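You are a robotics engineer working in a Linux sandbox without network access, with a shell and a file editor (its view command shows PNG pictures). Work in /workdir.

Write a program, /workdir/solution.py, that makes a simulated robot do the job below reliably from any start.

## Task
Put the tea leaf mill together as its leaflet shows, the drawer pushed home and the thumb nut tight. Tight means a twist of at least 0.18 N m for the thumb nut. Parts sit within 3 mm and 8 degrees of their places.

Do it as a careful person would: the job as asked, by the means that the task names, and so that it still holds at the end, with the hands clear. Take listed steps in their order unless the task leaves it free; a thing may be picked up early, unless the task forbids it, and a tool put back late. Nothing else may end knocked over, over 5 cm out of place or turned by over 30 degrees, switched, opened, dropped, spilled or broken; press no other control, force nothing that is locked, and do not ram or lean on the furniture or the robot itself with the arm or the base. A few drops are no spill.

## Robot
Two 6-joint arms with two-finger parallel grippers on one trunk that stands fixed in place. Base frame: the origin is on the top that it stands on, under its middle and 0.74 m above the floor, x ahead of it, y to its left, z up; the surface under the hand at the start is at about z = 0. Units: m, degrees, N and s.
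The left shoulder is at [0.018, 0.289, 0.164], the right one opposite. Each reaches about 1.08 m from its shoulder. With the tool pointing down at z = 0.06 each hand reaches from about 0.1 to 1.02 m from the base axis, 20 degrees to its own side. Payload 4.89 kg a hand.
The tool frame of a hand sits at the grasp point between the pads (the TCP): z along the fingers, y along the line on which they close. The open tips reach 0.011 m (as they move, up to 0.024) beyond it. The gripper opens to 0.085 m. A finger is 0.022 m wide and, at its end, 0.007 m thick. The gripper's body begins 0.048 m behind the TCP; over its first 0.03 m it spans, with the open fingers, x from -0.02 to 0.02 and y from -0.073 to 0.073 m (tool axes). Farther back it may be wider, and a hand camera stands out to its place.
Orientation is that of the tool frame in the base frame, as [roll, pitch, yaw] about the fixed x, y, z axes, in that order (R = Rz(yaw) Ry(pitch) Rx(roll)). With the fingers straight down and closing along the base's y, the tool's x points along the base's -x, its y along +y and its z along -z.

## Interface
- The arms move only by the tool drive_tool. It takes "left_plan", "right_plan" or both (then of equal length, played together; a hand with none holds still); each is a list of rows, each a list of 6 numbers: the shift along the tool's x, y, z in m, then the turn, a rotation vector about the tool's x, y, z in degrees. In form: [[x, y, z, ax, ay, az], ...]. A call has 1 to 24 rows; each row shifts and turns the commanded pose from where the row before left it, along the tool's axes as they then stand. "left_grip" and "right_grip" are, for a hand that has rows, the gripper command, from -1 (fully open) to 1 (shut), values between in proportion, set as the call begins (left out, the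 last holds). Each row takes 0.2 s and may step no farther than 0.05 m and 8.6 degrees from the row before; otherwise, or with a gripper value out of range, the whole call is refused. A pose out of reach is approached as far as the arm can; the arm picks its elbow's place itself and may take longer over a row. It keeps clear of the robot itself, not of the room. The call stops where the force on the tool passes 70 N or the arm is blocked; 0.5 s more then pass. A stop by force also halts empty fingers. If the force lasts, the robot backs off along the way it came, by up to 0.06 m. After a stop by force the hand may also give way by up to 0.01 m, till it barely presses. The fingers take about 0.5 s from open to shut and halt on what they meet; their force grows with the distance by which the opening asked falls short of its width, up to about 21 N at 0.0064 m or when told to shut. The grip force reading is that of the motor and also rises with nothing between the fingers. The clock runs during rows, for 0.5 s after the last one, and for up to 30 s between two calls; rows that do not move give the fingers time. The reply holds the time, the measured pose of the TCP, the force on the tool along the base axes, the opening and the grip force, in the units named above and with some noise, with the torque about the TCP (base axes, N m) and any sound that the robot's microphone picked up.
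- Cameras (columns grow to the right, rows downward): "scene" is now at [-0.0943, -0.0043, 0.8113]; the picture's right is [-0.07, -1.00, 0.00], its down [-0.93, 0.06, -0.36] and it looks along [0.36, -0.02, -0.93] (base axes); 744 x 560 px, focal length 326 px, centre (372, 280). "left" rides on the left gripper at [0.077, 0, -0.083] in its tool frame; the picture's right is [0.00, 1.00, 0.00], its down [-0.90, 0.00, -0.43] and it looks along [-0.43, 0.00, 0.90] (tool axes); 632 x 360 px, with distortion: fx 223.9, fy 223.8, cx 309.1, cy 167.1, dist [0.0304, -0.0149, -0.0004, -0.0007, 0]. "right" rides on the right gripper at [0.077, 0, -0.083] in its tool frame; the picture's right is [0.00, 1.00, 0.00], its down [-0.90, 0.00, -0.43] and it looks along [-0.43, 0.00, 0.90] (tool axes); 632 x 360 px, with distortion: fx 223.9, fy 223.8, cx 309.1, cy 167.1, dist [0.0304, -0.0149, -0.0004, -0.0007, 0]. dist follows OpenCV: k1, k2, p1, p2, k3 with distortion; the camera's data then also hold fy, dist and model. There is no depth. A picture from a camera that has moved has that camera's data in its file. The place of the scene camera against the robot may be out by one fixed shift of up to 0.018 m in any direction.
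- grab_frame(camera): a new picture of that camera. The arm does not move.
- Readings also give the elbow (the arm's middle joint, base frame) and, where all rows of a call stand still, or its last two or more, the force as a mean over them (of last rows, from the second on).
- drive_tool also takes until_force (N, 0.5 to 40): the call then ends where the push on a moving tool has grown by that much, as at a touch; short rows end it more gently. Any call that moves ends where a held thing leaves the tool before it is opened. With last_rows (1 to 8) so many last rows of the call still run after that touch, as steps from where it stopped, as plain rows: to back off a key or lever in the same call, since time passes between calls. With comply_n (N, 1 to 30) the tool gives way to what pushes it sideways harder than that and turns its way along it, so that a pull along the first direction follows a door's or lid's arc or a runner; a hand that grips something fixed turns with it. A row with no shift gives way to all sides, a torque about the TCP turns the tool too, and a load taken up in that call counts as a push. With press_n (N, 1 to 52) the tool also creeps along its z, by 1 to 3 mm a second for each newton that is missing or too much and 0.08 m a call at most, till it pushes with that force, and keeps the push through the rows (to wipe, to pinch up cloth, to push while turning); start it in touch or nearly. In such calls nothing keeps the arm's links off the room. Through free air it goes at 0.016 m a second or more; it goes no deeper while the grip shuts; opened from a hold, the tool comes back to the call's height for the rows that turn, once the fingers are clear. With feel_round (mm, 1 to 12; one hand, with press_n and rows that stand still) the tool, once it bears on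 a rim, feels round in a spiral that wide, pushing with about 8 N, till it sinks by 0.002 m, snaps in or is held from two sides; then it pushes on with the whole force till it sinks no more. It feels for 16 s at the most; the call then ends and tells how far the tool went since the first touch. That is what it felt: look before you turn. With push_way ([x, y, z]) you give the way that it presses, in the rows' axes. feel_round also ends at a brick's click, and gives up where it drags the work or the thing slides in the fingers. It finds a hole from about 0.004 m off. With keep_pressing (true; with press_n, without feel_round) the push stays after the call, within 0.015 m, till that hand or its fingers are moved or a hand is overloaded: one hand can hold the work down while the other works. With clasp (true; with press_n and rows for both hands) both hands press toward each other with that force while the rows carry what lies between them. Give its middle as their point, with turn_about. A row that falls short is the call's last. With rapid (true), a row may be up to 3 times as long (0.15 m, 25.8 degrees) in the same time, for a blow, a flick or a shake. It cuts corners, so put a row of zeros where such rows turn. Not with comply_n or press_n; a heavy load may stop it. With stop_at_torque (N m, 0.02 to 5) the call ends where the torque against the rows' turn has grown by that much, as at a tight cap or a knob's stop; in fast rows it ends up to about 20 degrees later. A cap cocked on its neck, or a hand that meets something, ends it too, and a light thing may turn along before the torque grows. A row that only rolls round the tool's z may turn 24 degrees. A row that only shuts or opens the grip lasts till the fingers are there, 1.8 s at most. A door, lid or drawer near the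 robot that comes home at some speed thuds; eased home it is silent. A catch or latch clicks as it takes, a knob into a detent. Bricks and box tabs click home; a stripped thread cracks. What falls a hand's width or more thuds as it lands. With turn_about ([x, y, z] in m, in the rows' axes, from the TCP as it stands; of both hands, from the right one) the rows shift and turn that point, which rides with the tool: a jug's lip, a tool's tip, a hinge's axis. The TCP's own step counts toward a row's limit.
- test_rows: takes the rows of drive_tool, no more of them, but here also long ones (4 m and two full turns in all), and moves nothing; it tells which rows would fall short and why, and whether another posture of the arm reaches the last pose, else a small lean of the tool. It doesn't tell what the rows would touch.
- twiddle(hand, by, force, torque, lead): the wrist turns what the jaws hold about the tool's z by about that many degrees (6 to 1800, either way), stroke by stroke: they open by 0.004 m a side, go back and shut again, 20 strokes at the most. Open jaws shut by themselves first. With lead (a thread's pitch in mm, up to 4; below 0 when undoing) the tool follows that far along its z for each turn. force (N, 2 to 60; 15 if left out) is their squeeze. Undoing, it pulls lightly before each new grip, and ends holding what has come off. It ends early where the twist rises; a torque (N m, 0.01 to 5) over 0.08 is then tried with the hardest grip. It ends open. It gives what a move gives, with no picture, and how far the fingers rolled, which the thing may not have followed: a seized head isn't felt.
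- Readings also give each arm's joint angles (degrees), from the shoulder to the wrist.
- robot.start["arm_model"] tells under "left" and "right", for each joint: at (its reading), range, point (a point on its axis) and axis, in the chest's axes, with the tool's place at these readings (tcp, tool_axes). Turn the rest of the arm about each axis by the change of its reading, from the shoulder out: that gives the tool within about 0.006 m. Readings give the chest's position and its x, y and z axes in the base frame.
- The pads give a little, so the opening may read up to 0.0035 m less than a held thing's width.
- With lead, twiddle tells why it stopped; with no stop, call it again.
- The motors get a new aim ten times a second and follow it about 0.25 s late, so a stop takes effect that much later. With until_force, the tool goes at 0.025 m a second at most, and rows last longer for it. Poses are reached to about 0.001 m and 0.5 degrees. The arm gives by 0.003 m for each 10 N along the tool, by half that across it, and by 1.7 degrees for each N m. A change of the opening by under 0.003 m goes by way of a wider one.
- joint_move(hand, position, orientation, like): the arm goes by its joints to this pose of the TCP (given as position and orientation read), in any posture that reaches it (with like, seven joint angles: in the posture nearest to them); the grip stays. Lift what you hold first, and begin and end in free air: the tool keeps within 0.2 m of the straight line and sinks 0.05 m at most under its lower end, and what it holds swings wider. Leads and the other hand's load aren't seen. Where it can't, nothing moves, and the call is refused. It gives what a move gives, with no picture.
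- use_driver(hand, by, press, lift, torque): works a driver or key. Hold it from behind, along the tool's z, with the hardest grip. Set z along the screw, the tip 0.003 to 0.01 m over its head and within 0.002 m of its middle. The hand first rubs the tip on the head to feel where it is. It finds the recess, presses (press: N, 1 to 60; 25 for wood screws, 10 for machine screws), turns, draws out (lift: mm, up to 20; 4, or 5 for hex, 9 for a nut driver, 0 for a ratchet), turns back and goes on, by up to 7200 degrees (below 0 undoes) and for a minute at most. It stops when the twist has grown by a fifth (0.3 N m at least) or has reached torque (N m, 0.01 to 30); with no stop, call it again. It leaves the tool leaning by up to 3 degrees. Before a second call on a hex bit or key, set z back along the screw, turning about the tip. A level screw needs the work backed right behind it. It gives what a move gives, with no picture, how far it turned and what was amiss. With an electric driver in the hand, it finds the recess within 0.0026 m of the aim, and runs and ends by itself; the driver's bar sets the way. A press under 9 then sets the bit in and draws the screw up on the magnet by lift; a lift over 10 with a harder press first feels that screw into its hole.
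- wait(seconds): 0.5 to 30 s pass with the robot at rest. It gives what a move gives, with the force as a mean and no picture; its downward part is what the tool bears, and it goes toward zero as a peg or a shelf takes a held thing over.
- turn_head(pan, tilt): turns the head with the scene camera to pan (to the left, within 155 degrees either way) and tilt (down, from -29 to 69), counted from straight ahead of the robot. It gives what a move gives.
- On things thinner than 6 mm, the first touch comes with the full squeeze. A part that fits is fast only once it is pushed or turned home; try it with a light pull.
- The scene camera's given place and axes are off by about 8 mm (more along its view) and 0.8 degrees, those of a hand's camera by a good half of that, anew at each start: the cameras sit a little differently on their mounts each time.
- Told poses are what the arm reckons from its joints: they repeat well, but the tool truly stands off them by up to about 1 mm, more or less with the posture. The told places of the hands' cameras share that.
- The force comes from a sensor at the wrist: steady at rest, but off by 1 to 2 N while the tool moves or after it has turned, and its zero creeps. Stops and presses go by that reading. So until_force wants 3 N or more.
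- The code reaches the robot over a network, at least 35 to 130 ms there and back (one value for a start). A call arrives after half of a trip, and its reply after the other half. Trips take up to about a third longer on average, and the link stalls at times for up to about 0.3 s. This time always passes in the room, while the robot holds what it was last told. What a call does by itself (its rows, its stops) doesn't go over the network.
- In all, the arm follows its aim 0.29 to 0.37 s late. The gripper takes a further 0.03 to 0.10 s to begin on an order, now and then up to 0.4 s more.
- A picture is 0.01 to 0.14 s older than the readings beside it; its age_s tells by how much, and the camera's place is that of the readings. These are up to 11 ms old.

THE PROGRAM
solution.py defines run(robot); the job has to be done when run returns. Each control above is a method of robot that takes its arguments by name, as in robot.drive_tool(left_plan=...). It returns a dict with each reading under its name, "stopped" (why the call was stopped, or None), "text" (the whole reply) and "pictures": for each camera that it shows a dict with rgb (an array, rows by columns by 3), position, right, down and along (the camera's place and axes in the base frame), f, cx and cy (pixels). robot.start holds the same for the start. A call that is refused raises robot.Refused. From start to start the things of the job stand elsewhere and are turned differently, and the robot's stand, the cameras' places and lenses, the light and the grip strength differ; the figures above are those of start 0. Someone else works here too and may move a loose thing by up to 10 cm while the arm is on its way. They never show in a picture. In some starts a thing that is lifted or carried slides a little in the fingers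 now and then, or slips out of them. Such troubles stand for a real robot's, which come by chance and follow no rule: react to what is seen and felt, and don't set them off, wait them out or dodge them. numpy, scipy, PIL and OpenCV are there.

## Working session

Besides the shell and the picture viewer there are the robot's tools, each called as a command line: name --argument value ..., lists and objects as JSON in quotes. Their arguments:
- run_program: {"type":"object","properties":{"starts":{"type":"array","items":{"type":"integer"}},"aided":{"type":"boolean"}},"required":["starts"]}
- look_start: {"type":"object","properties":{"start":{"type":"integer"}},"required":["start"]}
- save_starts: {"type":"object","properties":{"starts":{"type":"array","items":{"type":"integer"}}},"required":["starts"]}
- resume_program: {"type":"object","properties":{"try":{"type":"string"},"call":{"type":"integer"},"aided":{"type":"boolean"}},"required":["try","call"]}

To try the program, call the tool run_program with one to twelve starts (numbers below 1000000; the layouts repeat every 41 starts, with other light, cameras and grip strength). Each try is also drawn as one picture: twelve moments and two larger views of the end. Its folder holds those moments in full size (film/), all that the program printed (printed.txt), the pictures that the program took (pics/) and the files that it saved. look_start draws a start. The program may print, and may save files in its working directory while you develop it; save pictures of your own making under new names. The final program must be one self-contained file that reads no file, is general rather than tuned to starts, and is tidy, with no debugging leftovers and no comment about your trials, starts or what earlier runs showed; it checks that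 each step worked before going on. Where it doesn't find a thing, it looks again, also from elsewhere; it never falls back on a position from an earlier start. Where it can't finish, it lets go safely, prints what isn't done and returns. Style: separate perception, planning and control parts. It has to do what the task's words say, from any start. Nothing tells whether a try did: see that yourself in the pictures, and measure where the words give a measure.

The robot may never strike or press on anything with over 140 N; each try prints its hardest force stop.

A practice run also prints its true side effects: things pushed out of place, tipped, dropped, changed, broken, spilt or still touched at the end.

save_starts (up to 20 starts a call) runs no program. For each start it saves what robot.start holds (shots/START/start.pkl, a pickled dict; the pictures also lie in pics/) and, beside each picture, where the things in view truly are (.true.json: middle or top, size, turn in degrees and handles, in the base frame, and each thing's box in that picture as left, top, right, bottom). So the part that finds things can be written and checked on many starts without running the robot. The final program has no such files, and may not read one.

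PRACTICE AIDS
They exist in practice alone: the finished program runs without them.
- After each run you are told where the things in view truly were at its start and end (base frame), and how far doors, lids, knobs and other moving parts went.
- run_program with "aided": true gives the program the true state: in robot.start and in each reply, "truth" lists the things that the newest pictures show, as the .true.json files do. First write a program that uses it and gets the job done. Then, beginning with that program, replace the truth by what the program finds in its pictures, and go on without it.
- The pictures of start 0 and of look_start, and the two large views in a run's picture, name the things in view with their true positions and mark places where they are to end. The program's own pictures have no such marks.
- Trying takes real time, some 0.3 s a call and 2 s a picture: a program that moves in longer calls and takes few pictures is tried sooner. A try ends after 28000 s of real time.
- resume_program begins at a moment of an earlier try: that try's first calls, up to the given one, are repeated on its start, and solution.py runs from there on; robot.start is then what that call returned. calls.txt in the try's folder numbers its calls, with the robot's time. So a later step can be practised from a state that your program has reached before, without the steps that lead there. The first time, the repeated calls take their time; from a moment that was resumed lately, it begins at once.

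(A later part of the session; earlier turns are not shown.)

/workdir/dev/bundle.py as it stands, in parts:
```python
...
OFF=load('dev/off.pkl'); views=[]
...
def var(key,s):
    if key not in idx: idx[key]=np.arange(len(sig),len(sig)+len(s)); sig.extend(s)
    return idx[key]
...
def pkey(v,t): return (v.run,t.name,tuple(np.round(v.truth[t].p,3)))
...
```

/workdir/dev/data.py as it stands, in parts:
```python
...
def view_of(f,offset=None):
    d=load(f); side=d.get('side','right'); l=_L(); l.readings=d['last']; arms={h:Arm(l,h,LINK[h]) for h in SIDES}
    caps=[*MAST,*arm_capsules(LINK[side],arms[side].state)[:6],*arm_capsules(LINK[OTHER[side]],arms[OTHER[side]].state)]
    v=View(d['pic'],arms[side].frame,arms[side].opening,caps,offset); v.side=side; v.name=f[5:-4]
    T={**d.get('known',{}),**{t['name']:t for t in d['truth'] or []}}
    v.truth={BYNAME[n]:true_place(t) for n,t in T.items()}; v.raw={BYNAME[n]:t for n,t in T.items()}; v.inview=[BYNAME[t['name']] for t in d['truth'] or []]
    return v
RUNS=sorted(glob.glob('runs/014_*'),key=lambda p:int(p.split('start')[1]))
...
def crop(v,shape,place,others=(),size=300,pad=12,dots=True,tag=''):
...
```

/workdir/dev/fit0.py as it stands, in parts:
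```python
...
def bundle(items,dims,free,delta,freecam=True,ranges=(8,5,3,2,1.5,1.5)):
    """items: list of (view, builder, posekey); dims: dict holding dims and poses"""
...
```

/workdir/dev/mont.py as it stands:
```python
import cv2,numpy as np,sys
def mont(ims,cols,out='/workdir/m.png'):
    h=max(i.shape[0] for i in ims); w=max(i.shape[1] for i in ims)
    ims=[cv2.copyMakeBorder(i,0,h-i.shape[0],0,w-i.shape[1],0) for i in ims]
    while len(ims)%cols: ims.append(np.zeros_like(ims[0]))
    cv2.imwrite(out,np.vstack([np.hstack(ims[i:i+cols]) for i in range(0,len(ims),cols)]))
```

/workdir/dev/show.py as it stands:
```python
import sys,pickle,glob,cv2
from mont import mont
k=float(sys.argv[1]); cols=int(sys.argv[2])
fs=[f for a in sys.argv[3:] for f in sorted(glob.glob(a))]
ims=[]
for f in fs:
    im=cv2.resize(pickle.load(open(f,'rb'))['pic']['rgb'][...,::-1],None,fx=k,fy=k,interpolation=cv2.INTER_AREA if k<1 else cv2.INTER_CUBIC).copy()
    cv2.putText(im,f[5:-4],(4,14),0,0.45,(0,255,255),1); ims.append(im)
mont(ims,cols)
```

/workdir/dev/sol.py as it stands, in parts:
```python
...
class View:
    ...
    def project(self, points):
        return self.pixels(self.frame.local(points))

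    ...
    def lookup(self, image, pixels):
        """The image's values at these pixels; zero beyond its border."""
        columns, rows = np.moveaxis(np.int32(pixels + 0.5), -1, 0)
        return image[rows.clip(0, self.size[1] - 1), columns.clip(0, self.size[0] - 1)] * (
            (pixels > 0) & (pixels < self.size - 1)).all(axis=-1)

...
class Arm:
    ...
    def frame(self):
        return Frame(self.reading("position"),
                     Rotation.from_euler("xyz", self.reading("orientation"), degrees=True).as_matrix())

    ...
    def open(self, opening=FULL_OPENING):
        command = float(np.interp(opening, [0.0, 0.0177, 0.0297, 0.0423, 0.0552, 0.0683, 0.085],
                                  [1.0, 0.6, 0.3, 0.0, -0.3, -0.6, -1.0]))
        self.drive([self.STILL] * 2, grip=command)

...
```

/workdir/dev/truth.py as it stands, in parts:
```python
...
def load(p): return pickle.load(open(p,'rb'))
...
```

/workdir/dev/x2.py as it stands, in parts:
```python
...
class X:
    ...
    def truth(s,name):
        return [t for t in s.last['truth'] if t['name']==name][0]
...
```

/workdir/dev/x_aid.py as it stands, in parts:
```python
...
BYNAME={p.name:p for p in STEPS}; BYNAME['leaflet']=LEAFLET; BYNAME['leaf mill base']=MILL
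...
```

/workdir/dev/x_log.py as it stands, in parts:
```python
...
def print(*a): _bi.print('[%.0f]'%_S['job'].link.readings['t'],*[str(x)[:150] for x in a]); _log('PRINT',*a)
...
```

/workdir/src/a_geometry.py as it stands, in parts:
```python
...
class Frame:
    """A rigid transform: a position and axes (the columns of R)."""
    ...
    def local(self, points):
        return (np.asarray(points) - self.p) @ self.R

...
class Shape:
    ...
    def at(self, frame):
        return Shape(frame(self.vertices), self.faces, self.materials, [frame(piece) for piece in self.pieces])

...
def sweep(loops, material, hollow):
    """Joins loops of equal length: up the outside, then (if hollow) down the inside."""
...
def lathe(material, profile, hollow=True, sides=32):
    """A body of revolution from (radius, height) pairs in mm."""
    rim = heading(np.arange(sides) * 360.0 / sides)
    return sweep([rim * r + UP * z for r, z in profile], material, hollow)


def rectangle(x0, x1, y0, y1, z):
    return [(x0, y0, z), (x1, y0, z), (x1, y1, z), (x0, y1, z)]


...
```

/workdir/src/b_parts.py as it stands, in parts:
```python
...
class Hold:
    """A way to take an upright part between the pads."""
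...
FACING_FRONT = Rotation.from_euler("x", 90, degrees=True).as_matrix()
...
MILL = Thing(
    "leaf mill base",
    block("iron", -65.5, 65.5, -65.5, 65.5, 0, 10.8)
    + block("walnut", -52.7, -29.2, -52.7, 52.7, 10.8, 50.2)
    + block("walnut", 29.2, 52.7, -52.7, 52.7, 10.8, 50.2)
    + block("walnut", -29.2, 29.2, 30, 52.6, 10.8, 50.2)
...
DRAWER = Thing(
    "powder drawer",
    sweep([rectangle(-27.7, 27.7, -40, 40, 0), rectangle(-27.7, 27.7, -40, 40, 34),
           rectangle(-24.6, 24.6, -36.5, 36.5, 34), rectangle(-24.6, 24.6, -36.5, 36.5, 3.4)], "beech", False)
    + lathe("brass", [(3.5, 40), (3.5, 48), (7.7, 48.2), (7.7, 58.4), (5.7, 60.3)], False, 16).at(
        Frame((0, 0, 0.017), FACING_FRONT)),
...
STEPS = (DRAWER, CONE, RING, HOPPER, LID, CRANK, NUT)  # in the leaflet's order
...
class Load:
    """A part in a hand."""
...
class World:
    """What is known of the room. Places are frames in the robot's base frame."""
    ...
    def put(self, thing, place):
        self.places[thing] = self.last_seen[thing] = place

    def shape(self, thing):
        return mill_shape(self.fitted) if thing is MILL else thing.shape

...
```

```bash
cd /workdir && grep -v "shown\|front" runs/017_start25/log.txt | cut -c1-200 | sed -n 12,50p; rm -f m.png; python3 dev/show.py 1 3 runs/017_start17/v00[2567].pkl runs/017_start17/v01[89].pkl runs/017_start0/v02[345].pkl
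```

```text
     LEAFLET [477.5, -93.1, 0.0, 0.0, 0.0, -2.1] [7.9, -0.2, 0.0, 0.0, 0.0, -0.1] wall 0.6017008578980835 [[-0.058, -0.596], [0.734, 0.605]]
>> calibrate right
  #11 t21.8 drive_tool r 9 rows  [247.5, -94.3, 241.1, -41.6, 23.9] F [-0.3, -3.0, 2.1] M [0.47, 0.02, 0.13] o 0.0851  
  #12 picture v005 right
  #13 t26.2 drive_tool r 13 rows  [231.3, -171.0, 281.0, 48.0, 24.1] F [-3.5, 0.2, 0.8] M [-0.02, -0.41, -0.1] o 0.0851  
  #14 picture v006 right
  #15 t30.7 drive_tool r 13 rows  [307.5, -146.8, 240.2, 138.2, 24.0] F [-4.7, 2.0, -0.7] M [-0.18, -0.55, 0.0] o 0.0851  
  #16 picture v007 right
  #17 t36.2 drive_tool r 16 rows  [412.1, 28.0, 262.1, 47.9, -45.9] F [0.7, 1.2, -3.2] M [-0.38, 0.31, -0.05] o 0.0851  
  #18 picture v008 right
     MOUNT [-1.4, 1.5, -2.9, -0.1, -0.2, -0.0]
>> take right [116.0, 202.0, 29.0, 50.0, -50.0] score 0.005 powder drawer
  #19 t60.0 drive_tool r 13 rows  [680.6, -285.7, 450.3, -0.1, -0.1] F [0.0, -0.3, -0.4] M [0.04, -0.01, -0.02] o 0.0851  
  #20 t64.0 drive_tool l 16 rows  [-18.0, -210.5, 450.4, -84.6, -0.1] F [1.5, 3.3, 1.1] M [-0.26, 0.21, 0.1] o 0.0851  
  #21 t69.9 drive_tool r 17 rows  [297.8, 165.4, 217.8, 11.1, -69.2] F [4.3, 0.6, -3.8] M [-0.19, 0.71, -0.09] o 0.0851  
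  #22 t72.0 drive_tool r 7 rows  [150.6, 243.6, 224.9, 50.2, -49.8] F [2.9, 1.6, -3.3] M [-0.43, 0.51, -0.2] o 0.0851  
  #23 t73.3 drive_tool r 2 rows {'right_grip': -0.88} [150.8, 243.5, 224.8, 50.2, -49.6] F [2.9, 1.3, -3.4] M [-0.42, 0.52, -0.23] o 0.08  
  #24 picture v009 right
  #25 t79.4 drive_tool r 24 rows {'until_force': 5.0} [149.6, 241.6, 107.7, 50.2, -49.8] F [-1.1, 1.3, 1.1] M [-0.02, -0.17, 0.19] o 0.08  
  #26 t81.8 drive_tool r 8 rows {'until_force': 5.0} [149.8, 241.8, 74.3, 50.2, -50.2] F [-0.3, -0.7, -0.7] M [-0.01, 0.02, -0.03] o 0.08  
  #27 t83.7 drive_tool r 6 rows {'until_force': 5.0} [139.6, 229.8, 60.7, 50.2, -50.3] F [0.7, 0.5, -1.1] M [-0.13, 0.15, -0.04] o 0.08  
  #28 picture v010 right
  #29 t87.6 drive_tool r 11 rows {'until_force': 5.0} [116.2, 198.9, 28.2, 50.7, -49.7] F [-0.7, 0.1, 1.2] M [0.08, -0.16, 0.09] o 0.08  
  #30 t89.1 drive_tool r 3 rows {'right_grip': 1.0} [116.3, 199.0, 28.6, 50.7, -49.8] F [-0.7, -0.3, 1.2] M [0.08, -0.12, 0.06] o 0.0563  
  #31 t90.7 drive_tool r 4 rows  [115.5, 200.3, 39.2, 50.2, -49.8] F [-1.1, -0.2, -0.6] M [-0.01, -0.09, 0.08] o 0.0563  
  #32 t92.4 drive_tool r 5 rows  [144.9, 235.7, 77.9, 50.2, -49.8] F [-1.6, -1.3, -0.7] M [0.09, -0.15, 0.05] o 0.0563  
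  #33 t94.5 drive_tool r 7 rows  [150.9, 243.1, 224.7, 50.1, -50.0] F [-0.4, -1.2, -0.5] M [0.08, -0.02, -0.06] o 0.0563  
  #34 picture v011 right
     load: s0.80 n294 [-0.1, -0.6, 0.0, -0.0, 0.0, -0.3] s0.81 n293 [-0.0, -0.3, 0.9, -0.0, 0.0, -0.3] true [0.7, -0.9, -0.1] tilt 0
>> set_down right [197.0, 105.0, 29.0, 51.0, -50.0] score 0.009 powder drawer
PRINT Setback: there is no clear way for the idle arm
>> get_clear
>> set_down right [197.0, 105.0, 29.0, 51.0, -50.0] score 0.009 powder drawer
PRINT Setback: there is no clear way for the idle arm
>> get_clear
>> set_down right [197.0, 105.0, 29.0, 51.0, -50.0] score 0.009 powder drawer
PRINT Setback: there is no clear way for the idle arm
>> get_clear
>> set_down right [197.0, 105.0, 29.0, 51.0, -50.0] score 0.009 powder drawer
```

View /workdir/m.png

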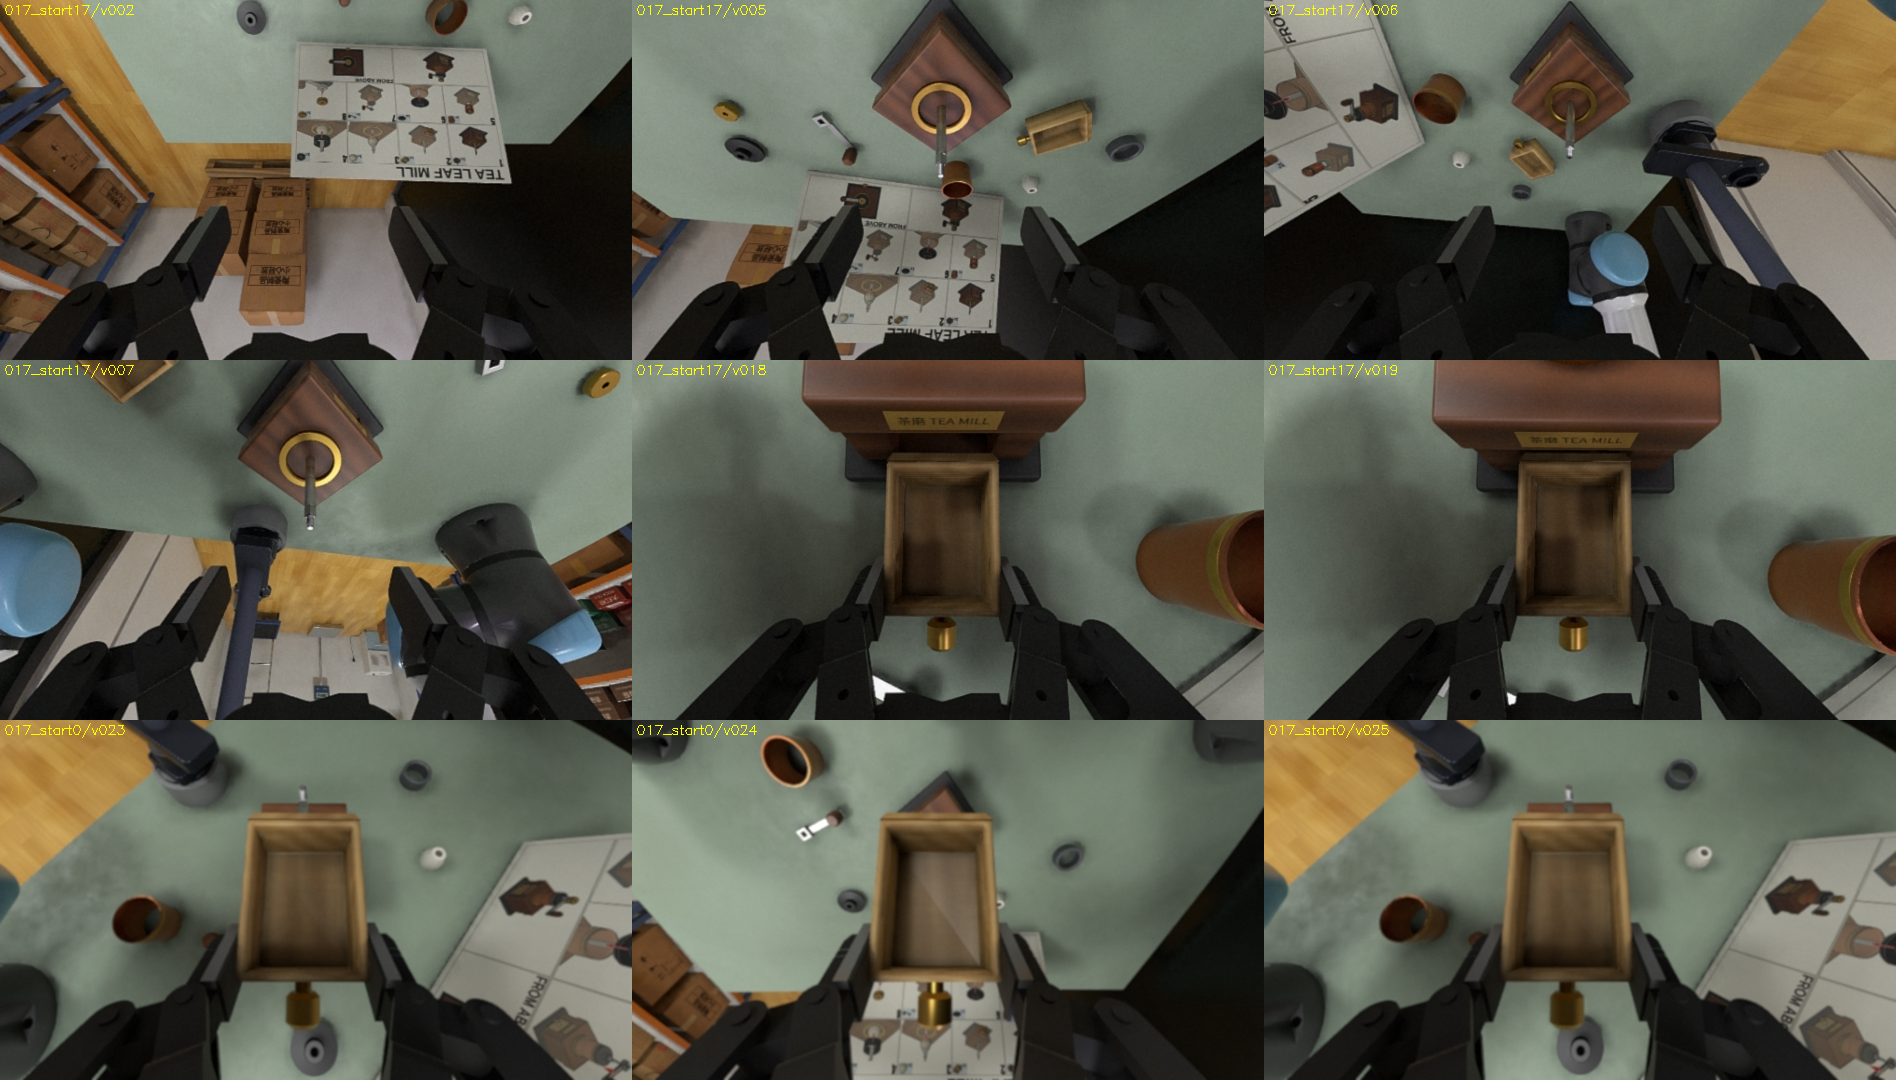

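```bash
cd /workdir && cat >> dev/data.py <<'EOF'
def logged(f):
    """view + world as the program had them"""
    d=load(f); m=d['mount'] and Frame(*d['mount']); v=view_of(f,m)
    W=World(); W.table=d['table']; W.fitted=tuple(BYNAME[n] for n in d['fitted'])
    for n,p in d['places'].items(): W.put(BYNAME[n],Frame(*p))
    v.step=d['step']; v.load=None
    if d['load']:
        part=BYNAME[d['load'][0]]; v.load=W.loads[v.side]=Load(part,Hold((0,0,0),d['load'][2],()),Frame(*d['load'][1]))
    return v,W
EOF
cat > /tmp/t.py <<'EOF'
import sys; sys.path.insert(0,'/workdir/dev')
from data import *
G=load('dev/gold.pkl'); ims=[]
for f in sorted(glob.glob('runs/014_*/hover_*.pkl')+glob.glob('runs/014_*/cal*.pkl')):
    r=os.path.dirname(f); v=view_of(f,G['off'][r])
    if v.side!='right' or v.name not in G['places'] or DRAWER.name not in G['places'][v.name]: continue
    v.frame=G['frames'][v.name]; P=G['places'][v.name][DRAWER.name]; c=P.local(v.frame.p)
    uv=v.project(P(DRAWER.shape.vertices))
    if v.lookup(v.open,uv).mean()<0.8: continue
    d=np.linalg.norm(c)
    if d<0.27 and (abs(c[0])>0.06 or c[1]>0.06): ims.append((d,crop(v,DRAWER.shape,P,size=450,dots=False,tag=v.name+str((c*1000).round()))))
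ims.sort(key=lambda x:x[0]); print(len(ims)); mont([i for d,i in ims[:12]],4)
print(load('runs/014_start1/hover_drawer.pkl')['known']['powder drawer'])
EOF
rm -f m.png; python3 /tmp/t.py
```

```text
4
{'name': 'powder drawer', 'centre': [0.294, 0.113, 0.017], 'size': [0.056, 0.101, 0.034], 'yaw': 0.0, 'tilt': 0, 'foot_top_z': [0.0, 0.034]}
```

View /workdir/m.png

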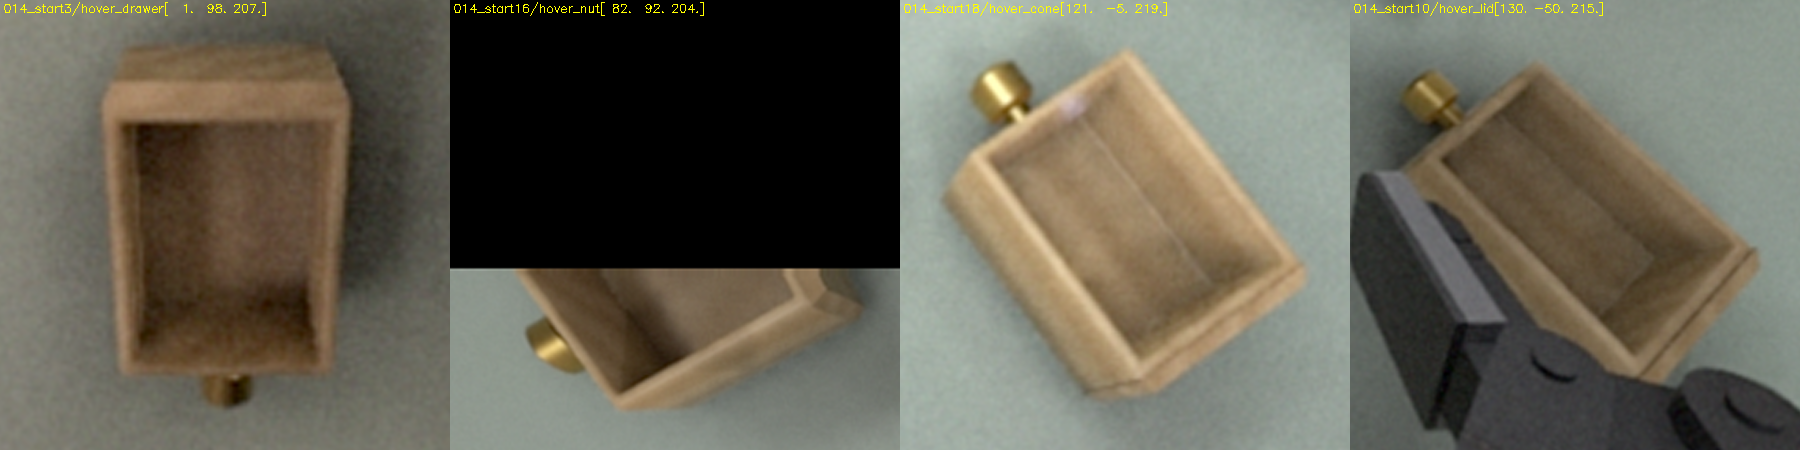

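```bash
cd /workdir && cat dev/bundle.py
```

```text
from data import *
import sys,time
B={
MILL:(lambda d: block("iron",-d['p'],d['p'],-d['p'],d['p'],0,d['pz'])+block("walnut",-d['b'],-d['s'],-d['b'],d['b'],d['pz'],d['bz'])+block("walnut",d['s'],d['b'],-d['b'],d['b'],d['pz'],d['bz'])
   +block("walnut",-d['s'],d['s'],30,d['b']-.1,d['pz'],d['bz'])+block("walnut",-d['t'],d['t'],-d['t'],d['t'],d['bz'],d['tz'])
   +lathe("brass",[(d['ro'],d['tz']),(d['ro'],d['rz']),(d['ri'],d['rz']),(d['ri'],d['tz'])],sides=48)+lathe("steel",[(d['sr'],d['tz']),(d['sr'],d['sz'])],False,16)
   +block("steel",-d['q'],d['q'],-d['q'],d['q'],d['sz'],d['qz'])+lathe("steel",[(d['th'],d['qz']),(d['th'],d['tip'])],False,16),
   dict(p=65.5,pz=11.5,b=52.6,s=29.1,bz=50.8,t=55.1,tz=75,ro=32.9,ri=25.5,rz=81.4,sr=5.1,sz=147.5,q=3.7,qz=158,th=2.8,tip=170)),
DRAWER:(lambda d: sweep([rectangle(-d['a'],d['a'],-d['b'],d['b'],0),rectangle(-d['a'],d['a'],-d['b'],d['b'],d['z']),rectangle(-d['ai'],d['ai'],-d['bf'],d['bi'],d['z']),rectangle(-d['ai'],d['ai'],-d['bf'],d['bi'],d['f'])],"beech",False)
   +lathe("brass",[(d['r1'],d['b']),(d['r1'],d['k1']),(d['r2'],d['k2']),(d['r2'],d['k3']),(d['r3'],d['k4'])],False,16).at(Frame((0,0,d['kz']/1e3),FACING_FRONT)),
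   dict(a=28,b=40,z=34,ai=24,bi=36,bf=36,f=4,r1=3.5,k1=48,r2=7,k2=51,k3=58,r3=5,k4=61,kz=17)),
CONE:(lambda d: lathe("ceramic",[(d['r0'],0),(d['r1'],d['z1']),(d['r2'],d['z']),(d['h'],d['z']),(d['h2'],0)]),dict(r0=15.5,r1=15.5,z1=9,r2=10,z=26,h=5.5,h2=5.5)),
RING:(lambda d: lathe("iron",[(d['r'],0),(d['r'],d['z']),(d['h'],d['z']),(d['h2'],0)]),dict(r=24,z=20,h=19.5,h2=19.5)),
HOPPER:(lambda d: lathe("copper",[(d['r0'],0),(d['r1'],19),(d['r2'],44),(d['r3'],d['z']),(d['h3'],d['z']),(d['h1'],19),(d['h0'],0)]),dict(r0=27,r1=27,r2=29,r3=29,z=50,h3=27,h1=25.5,h0=25.5)),
LID:(lambda d: lathe("iron",[(d['r0'],0),(d['r0'],d['z0']),(d['r'],d['z0']),(d['r'],d['z1']),(d['b'],d['z2']),(d['b'],d['z']),(d['h'],d['z']),(d['h'],0)]),dict(r0=24,z0=5.5,r=29,z1=9.5,b=11,z2=12,z=22.8,h=5.3)),
CRANK:(lambda d: sweep([square(d['a'],0),square(d['a'],d['z']),square(d['h'],d['z']),square(d['h'],0)],"steel",True)+block("steel",d['a'],d['e'],-d['w'],d['w'],d['z0'],d['z1'])
   +lathe("walnut",[(d['k0'],d['kz0']),(d['k1'],d['kz1']),(d['k1'],d['kz2']),(d['k2'],d['kz3'])],False,16).at(Frame((d['kx']/1e3,0,0))),
   dict(a=10,z=10.6,h=4.1,e=76,w=5.9,z0=1,z1=5.3,k0=7.6,kz0=6.2,k1=10.5,kz1=15.5,kz2=30,k2=7.5,kz3=35,kx=72)),
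NUT:(lambda d: lathe("brass",[(d['r0'],0),(d['r0'],d['z0']),(d['r'],d['z0']),(d['r'],d['z1']),(d['r2'],d['z']),(d['h'],d['z']),(d['h'],0)]),dict(r0=7,z0=4,r=13.6,z1=14,r2=12.6,z=15,h=2.9)),
}
if os.path.exists('dev/dims.pkl') and 'fresh' not in sys.argv:
    for t,d in load('dev/dims.pkl').items(): B[BYNAME[t]][1].update({k:v for k,v in d.items() if k in B[BYNAME[t]][1]})
D0={t:dict(B[t][1]) for t in B}
def outline2(view,shape,place,others,spacing=2.5):
    seen=view.frame.inverse()*place; corners=seen(shape.vertices)
    facing=(np.sum((shape.normals@seen.R.T)*corners[shape.faces[:,0]],axis=1)<0)[shape.edge_faces]
    ends=shape.edge_ends[(facing[:,0]!=facing[:,1])|facing.all(axis=1)&shape.creased]
    spans=np.diff(view.pixels(corners[ends]),axis=1)[:,0]; lengths=np.minimum(np.linalg.norm(spans,axis=1),400)
    marks=np.arange(spacing/2,lengths.sum(),spacing); edge=np.searchsorted(np.cumsum(lengths),marks); share=((np.cumsum(lengths)[edge]-marks)/lengths[edge])[:,None]
    E=ends[edge]; points=shape.vertices[E[:,0]]*share+shape.vertices[E[:,1]]*(1-share); normals=unit(spans[edge])@[[0,1],[-1,0]]; pixels=view.pixels(seen(points))
    shown=(seen(points)[:,2]>0.03)&view.lookup(view.open,pixels+2*normals)&view.lookup(view.open,pixels-2*normals)
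    for other,where in[(shape,place),*others]: shown[shown]=~hidden(seen(points[shown]),view.frame.local(where(other.vertices))[other.faces])
    return points[shown],normals[shown],E[shown],share[shown]
OFF=load('dev/off.pkl'); views=[]
for r in RUNS:
    for f in sorted(glob.glob(r+'/*.pkl')):
        if load(f)['side']=='right' and 'survey' not in f: v=view_of(f,OFF[r]); v.run=r; v.things=[t for t in v.inview if t in B]; views.append(v)
for r in('runs/010_start17','runs/010_start25'):
    V=[]
    for f in sorted(glob.glob(r+'/*_hover0.pkl')+glob.glob(r+'/*_down.pkl')):
        v=view_of(f,Frame()); v.run=r; v.things=[t for t in v.inview if t in B and v.truth[t].p[2]<0.002 and (t is not MILL or 'cone' in f)]; V.append(v)
    off=Frame()
    for t in(LID,NUT,CONE):
        W=[v for v in V if t in v.things and t.name[-4:] in v.name]
        if W: off=off*fit_edges(W,t.shape,W[0].truth[t],(1,1,.1,0,0,0),reach=0.008,mount_slack=(4,4,4,.5,.5,.5)).offset
        for v in V: v.aim(off)
    OFF[r]=off; views+=V
if 'lin' in sys.argv:
    for v in views: v.tone=v.rgb/20; v.__dict__.pop('grain',None)
idx={}; sig=[]; 
def var(key,s):
    if key not in idx: idx[key]=np.arange(len(sig),len(sig)+len(s)); sig.extend(s)
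    return idx[key]
deg=np.pi/180
def pkey(v,t): return (v.run,t.name,tuple(np.round(v.truth[t].p,3)))
for t in B: var(t.name,[1e-4 if k in('z','tz','tip','qz','kz3','sz') and not (t is CRANK and k=='z') else 0.5 for k in B[t][1]])
for v in views:
    var(v.run,[.005]*3+[deg]*3); var((v.run,'f'),[0.004 if 'f' in sys.argv else 1e-7]); var(v.name,[.0005]*3+[.1*deg]*3); v.f0=v.focal.copy()
    for t in v.things: var(pkey(v,t),[.001,.001,1e-7,1e-7,1e-7,1e-7 if t.round else deg])
sig=np.array(sig); x=np.zeros(len(sig)); print(len(views),len(x))
def setv(v): v.frame=v.told*OFF[v.run]*Frame.twist(x[idx[v.run]]+x[idx[v.name]]); v.focal=v.f0*(1+x[idx[v.run,'f']][0])
def place(v,t): return v.truth[t]*Frame.twist(x[idx[pkey(v,t)]])
for span in(4,4,3,3,3,2,2,2,2,1.5,1.5,1.5,1.5,1.5):
    S={}; dV={}
    for t,(b,d) in B.items():
        d.update({k:D0[t][k]+x[i] for k,i in zip(d,idx[t.name])}); S[t]=b(d); dV[t]=np.stack([(b({**d,k:d[k]+.01}).vertices-S[t].vertices)/.01 for k in d],-1)
    H=np.diag(1/sig**2); g=-x/sig**2; res=[]
    for v in views:
        setv(v)
        for t in v.things:
            P=place(v,t)
            if np.linalg.norm(P.p-v.frame.p)>(0.4 if t is MILL else 0.28): continue
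            p,n,E,sh=outline2(v,S[t],P,[(S[o],place(v,o)) for o in v.things if o is not t and np.linalg.norm(v.truth[o].p-P.p)<.25])
            if len(p)<15: continue
            q=v.frame.local(P(p)); uv=v.pixels(q); o,st=edges_near(v,uv,n,span)
            pull=n*v.focal/q[:,2:]; pull=np.c_[pull,-np.sum(pull*q[:,:2],1)/q[:,2]]; own=pull@v.frame.R.T@P.R; cam=np.c_[-pull,-np.cross(q,pull)]
            dd=np.einsum('ni,nik->nk',own,dV[t][E[:,0]]*sh[...,None]+dV[t][E[:,1]]*(1-sh[...,None]))
            J=np.c_[own,np.cross(p,own),cam,cam,np.sum(n*(uv-v.centre),1),dd]; I=np.r_[idx[pkey(v,t)],idx[v.run],idx[v.name],idx[v.run,'f'],idx[t.name]]
            w=np.clip((st-2)/6,0,1)/(1+(o/(span*.5))**2)**2/1.0
            H[np.ix_(I,I)]+=J.T@(w[:,None]*J); g[I]+=J.T@(w*o); res.append(o[st>4])
    x+=np.linalg.solve(H*sig*sig[:,None],g*sig)*sig; print('median miss',np.median(np.abs(np.concatenate(res))),flush=True)
sd=np.sqrt(np.diag(np.linalg.inv(H*sig*sig[:,None])))*sig
for t,(b,d) in B.items(): print(t.name,' '.join('%s=%.2f%s'%(k,D0[t][k]+x[i],'?' if sd[i]>.25 else '') for k,i in zip(d,idx[t.name])))
for r in OFF: print(r,tw(OFF[r]*Frame.twist(x[idx[r]])),'change',x[idx[r]]*([1e3]*3+[1/deg]*3),'f',x[idx[r,'f']]*100)
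J=np.array([x[idx[v.name]]*([1e3]*3+[1/deg]*3) for v in views]); print('view jitter sd',J.std(0))
for k in('cal0','cal1','cal2','cal3'): print(k,J[[k in v.name for v in views]].mean(0),J[[k in v.name for v in views]].std(0))
pickle.dump({t.name:{k:D0[t][k]+x[i] for k,i in zip(B[t][1],idx[t.name])} for t in B},open('dev/dims.pkl','wb'))
for v in views: setv(v)
pickle.dump(dict(off={r:OFF[r]*Frame.twist(x[idx[r]]) for r in OFF},frames={v.name:v.frame for v in views},places={v.name:{t.name:place(v,t) for t in v.things} for v in views}),open('dev/gold.pkl','wb'))
ims=[]
for t in STEPS:
    c=sorted([v for v in views if t in v.things and v.lookup(v.open,v.project(v.truth[t](t.middle)))],key=lambda v:np.linalg.norm(v.truth[t].p-v.frame.p))
    ims+=[crop(v,S[t],place(v,t),size=250,tag=v.name[4:]) for v in [c[i] for i in(0,1,3,5,8,12,16)]]
mont(ims,7)
```

```bash
cd /workdir && cat > /tmp/t.py <<'EOF'
import sys; sys.path.insert(0,'/workdir/dev')
from data import *
ims=[]
for f in ['runs/017_start17/v005.pkl','runs/017_start17/v015.pkl','runs/017_start17/v018.pkl','runs/017_start0/v013.pkl','runs/012_start17/drawer_held.pkl','runs/012_start17/drawer_front.pkl','runs/012_start16/drawer_held.pkl','runs/012_start16/drawer_front.pkl']:
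    v=view_of(f); P=v.truth[DRAWER]; c=P.local(v.frame.p)
    ims.append(crop(v,DRAWER.shape,P,size=450,dots=False,pad=25,tag=v.name+str((c*1000).round())))
mont(ims,4)
EOF
rm -f m.png; python3 /tmp/t.py
```

```text
(no output)
```

View /workdir/m.png

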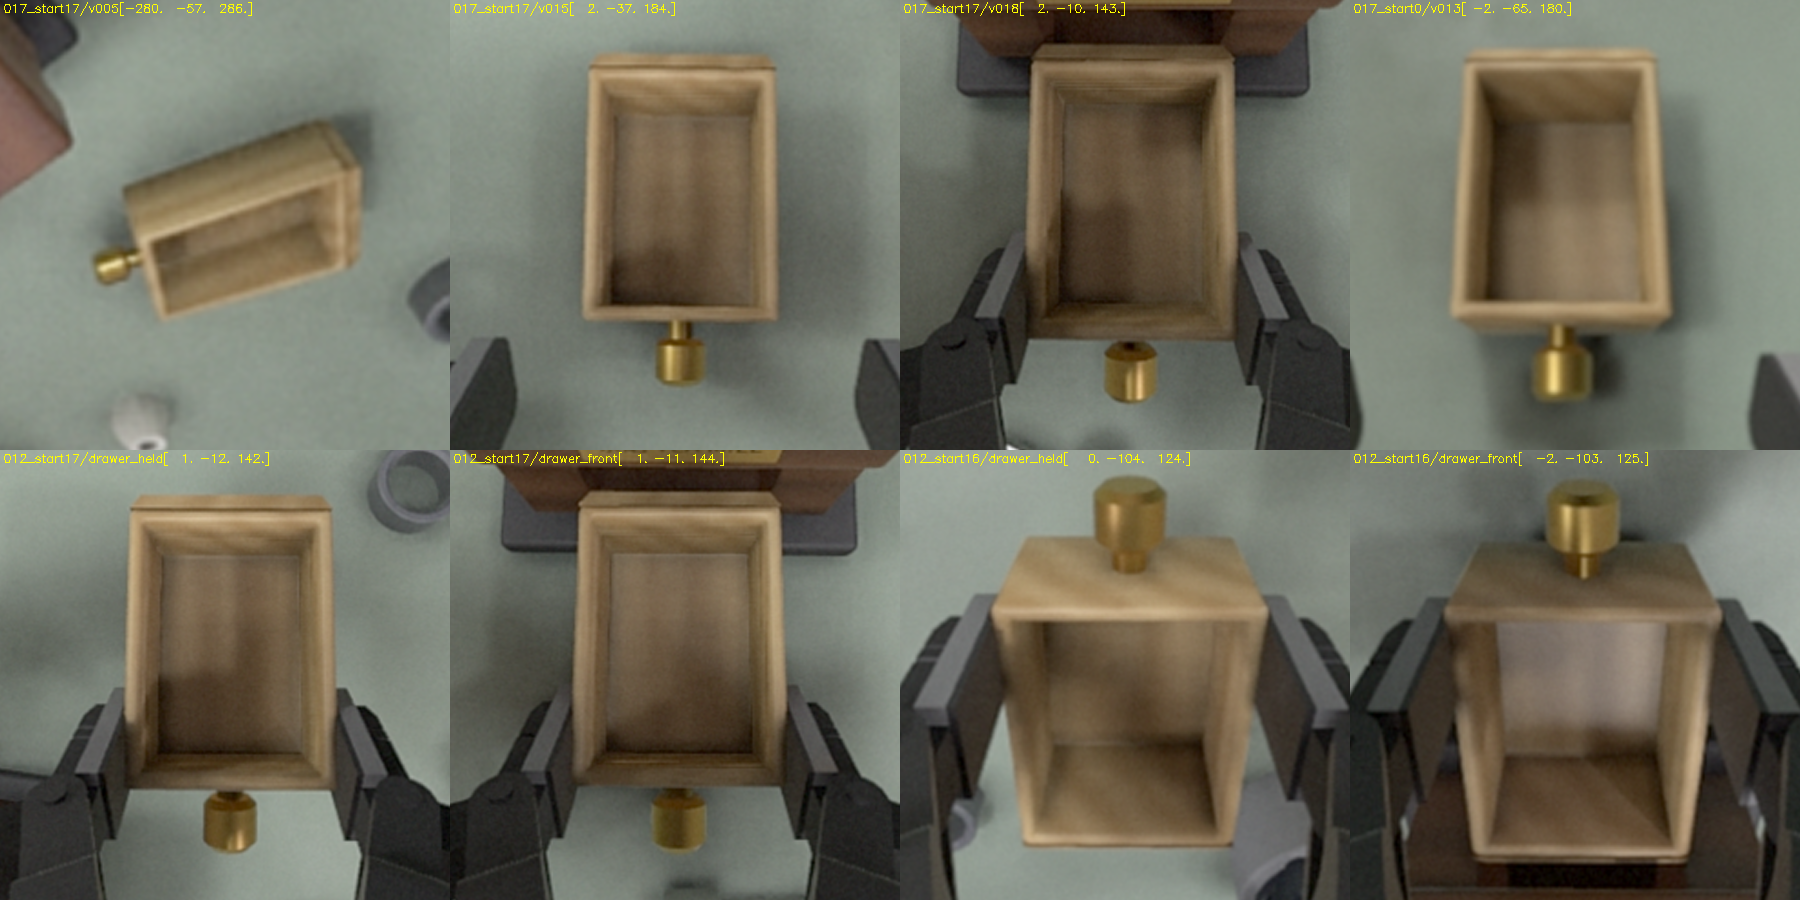

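```bash
cd /workdir && python3 - <<'EOF'
s=open('dev/bundle.py').read()
a=s.index("DRAWER:(lambda"); b=s.index("CONE:(lambda")
s=s[:a]+'''DRAWER:(lambda d: sweep([rectangle(-d['a'],d['a'],-d['b'],d['e'],0),rectangle(-d['a'],d['a'],-d['b'],d['e'],d['z']),rectangle(-d['ai'],d['ai'],-d['bf'],d['bj'],d['z']),rectangle(-d['ai'],d['ai'],-d['bf'],d['bj'],d['f'])],"beech",False)
   +sweep([rectangle(-d['na'],d['na'],-d['nz'],d['nz'],-d['n']),rectangle(-d['a'],d['a'],-17,17,-d['e'])],"beech",False).at(Frame((0,0,0.017),FACING_FRONT))
   +lathe("brass",[(d['r1'],d['b']),(d['r1'],d['k1']),(d['r2'],d['k2']),(d['r2'],d['k3']),(d['r3'],d['k4'])],False,16).at(Frame((0,0,d['kz']/1e3),FACING_FRONT)),
   dict(a=28,b=40,e=35,z=34,ai=24,bj=31.5,bf=36,f=4,na=25.5,nz=14.5,n=40,r1=3.5,k1=48,r2=7,k2=51,k3=58,r3=5,k4=61,kz=17)),
'''+s[b:]
a=s.index("OFF=load('dev/off.pkl')"); b=s.index("idx={}; sig=[]")
s=s[:a]+'''OFF=load('dev/gold.pkl')['off']; views=[]
for r in RUNS:
    for f in sorted(glob.glob(r+'/*.pkl')):
        if load(f)['side']=='right' and 'survey' not in f: v=view_of(f,OFF[r]); v.run=r; v.things=[t for t in v.inview if t in B]; views.append(v)
for r in('runs/010_start17','runs/010_start25'):
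    for f in sorted(glob.glob(r+'/*_hover0.pkl')+glob.glob(r+'/*_down.pkl')):
        v=view_of(f,OFF[r]); v.run=r; v.things=[t for t in v.inview if t in B and v.truth[t].p[2]<0.002 and (t is not MILL or 'cone' in f)]; views.append(v)
for r in sorted(glob.glob('runs/017_*')):
    fs=sorted(glob.glob(r+'/v*.pkl'))[4:24]; OFF[r]=Frame(*load(fs[-1])['mount'])
    for f in fs:
        v=view_of(f,OFF[r]); v.run=r; v.things=[t for t in v.inview if t in B and v.raw[t]['tilt']<3]; views.append(v)
for st in(17,):
    r='runs/017_start17'
    for f in glob.glob('runs/012_start17/drawer_[dhf][oer][wlo][nd]*.pkl'):
        v=view_of(f,OFF[r]); v.run=r; v.things=[DRAWER]; views.append(v)
r='runs/014_start16'
for n in('hover','down','held','front'):
    v=view_of('runs/012_start16/drawer_%s.pkl'%n,OFF[r]); v.run=r; v.things=[DRAWER]; views.append(v)
'''+s[b:]
s=s.replace("for t in v.things: var(pkey(v,t),[.001,.001,1e-7,1e-7,1e-7,1e-7 if t.round else deg])","for t in v.things: up=v.truth[t].p[2]>.002; var(pkey(v,t),[.001,.001,.0007 if up else 1e-7,deg if up else 1e-7,1e-7,1e-7 if t.round else deg])")
s=s.replace("v.name=f","v.name=f")
s=s.replace("for t in STEPS:\n    c=sorted","for t in (DRAWER,):\n    c=sorted").replace("size=250,tag=v.name[4:]) for v in [c[i] for i in(0,1,3,5,8,12,16)]]\nmont(ims,7)","size=450,tag=v.name[4:]) for v in [c[i] for i in(0,1,3,8,16,22,26,30)]]\nmont(ims,4)")
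open('dev/bundle.py','w').write(s)
EOF
rm -f m.png; time python3 dev/bundle.py 2>&1 | grep -v "^median\|^cal" | cut -c1-260
```

```text
202 2387
leaf mill base p=65.38 pz=11.23 b=52.72 s=29.33 bz=50.38 t=55.25 tz=75.00 ro=32.66 ri=25.78 rz=80.91 sr=4.98 sz=147.50 q=3.49 qz=158.00 th=1.81 tip=170.00
powder drawer a=27.86 b=40.27 e=34.49 z=34.00 ai=24.70 bj=31.81 bf=36.83 f=3.12 na=25.86 nz=14.85 n=40.56 r1=3.68 k1=48.08 r2=7.79 k2=48.46 k3=58.73 r3=5.92 k4=60.77 kz=17.29
burr cone r0=15.92 r1=16.27 z1=9.61? r2=10.15 z=26.00 h=5.13 h2=5.34
burr ring r=23.68 z=20.00 h=19.78 h2=22.39
copper hopper r0=27.56 r1=26.94 r2=28.33 r3=29.21 z=50.00 h3=27.02 h1=25.44 h0=24.87
hopper lid r0=23.35 z0=6.21 r=28.98 z1=10.11 b=11.44 z2=11.70 z=22.80 h=5.18
mill crank a=9.42 z=10.96 h=4.39 e=76.00? w=5.41 z0=1.31? z1=3.90? k0=7.96 kz0=6.25? k1=10.70 kz1=15.93? kz2=30.28? k2=8.09 kz3=35.00 kx=71.97
thumb nut r0=7.00? z0=3.96 r=14.10 z1=13.20 r2=13.10 z=15.00 h=3.09
runs/014_start1 [ 1.274 -5.132  3.327 -0.1   -0.416 -0.194] change [-0.295 -0.615 -0.351 -0.131  0.105 -0.03 ] f [0.]
runs/014_start2 [ 0.992  1.601 -2.104 -0.549  0.419 -0.639] change [-0.312  0.37  -0.081  0.027  0.081 -0.102] f [-0.]
runs/014_start3 [-0.78  -2.095  1.96  -0.158  0.694 -0.103] change [-1.279  0.667 -0.493  0.101  0.28   0.131] f [0.]
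runs/014_start4 [ 2.255 -1.87   0.908 -0.146  0.023 -0.046] change [ 0.03   0.028  0.258  0.011  0.018 -0.041] f [0.]
runs/014_start5 [-4.092 -0.035 -1.045 -0.109 -0.355  0.41 ] change [-0.275 -0.076  0.068 -0.017  0.06  -0.005] f [0.]
runs/014_start7 [ 0.261  1.287 -0.248 -0.129 -0.414 -0.012] change [ 0.705  0.171  0.089  0.038 -0.175  0.016] f [0.]
runs/014_start9 [ 1.201  2.066  1.833 -0.188 -0.36   0.109] change [ 0.023  0.22   0.075  0.055 -0.024  0.028] f [0.]
runs/014_start10 [ 1.832  3.1    0.172 -0.192 -0.015  0.555] change [-0.092  0.341  0.127  0.092 -0.011  0.059] f [0.]
runs/014_start12 [ 0.902  3.098  0.571 -0.334  0.235 -0.762] change [ 0.365 -0.105 -0.034 -0.033 -0.083  0.031] f [0.]
runs/014_start16 [-0.682  5.027 11.828  0.067  0.055 -0.289] change [-0.357 -0.636 -0.218 -0.126  0.087  0.12 ] f [-0.]
runs/014_start18 [-1.196 -0.144  4.827 -0.334  0.06   0.238] change [-0.614 -0.061 -0.342 -0.031  0.093 -0.019] f [0.]
runs/014_start28 [-0.655  0.101  2.283  0.248  0.148  0.092] change [-0.041 -0.194  0.002 -0.043  0.017 -0.028] f [0.]
runs/010_start17 [-0.293 -0.297 -0.48  -0.731  0.015 -0.231] change [ 0.004 -0.097 -0.142 -0.041  0.017 -0.068] f [0.]
runs/010_start25 [-2.456  1.033 -1.007  0.055 -0.149 -0.053] change [-0.055  0.178 -0.688  0.204  0.057 -0.036] f [0.]
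runs/017_start0 [ 2.908 -0.338  9.568 -0.241  0.07   0.405] change [ 1.121  0.03   0.588  0.052 -0.29   0.439] f [0.]
runs/017_start17 [-0.702 -0.166 -1.222 -0.782  0.056 -0.306] change [ 0.513 -0.088  1.255  0.068 -0.224  0.153] f [0.]
runs/017_start25 [-0.506  0.994 -2.403 -0.254 -0.512  0.327] change [ 0.914 -0.517  0.475 -0.143 -0.317  0.352] f [-0.]
view jitter sd [0.18  0.2   0.365 0.044 0.039 0.033]
real	0m35.506s
user	0m59.150s
sys	0m1.936s
```

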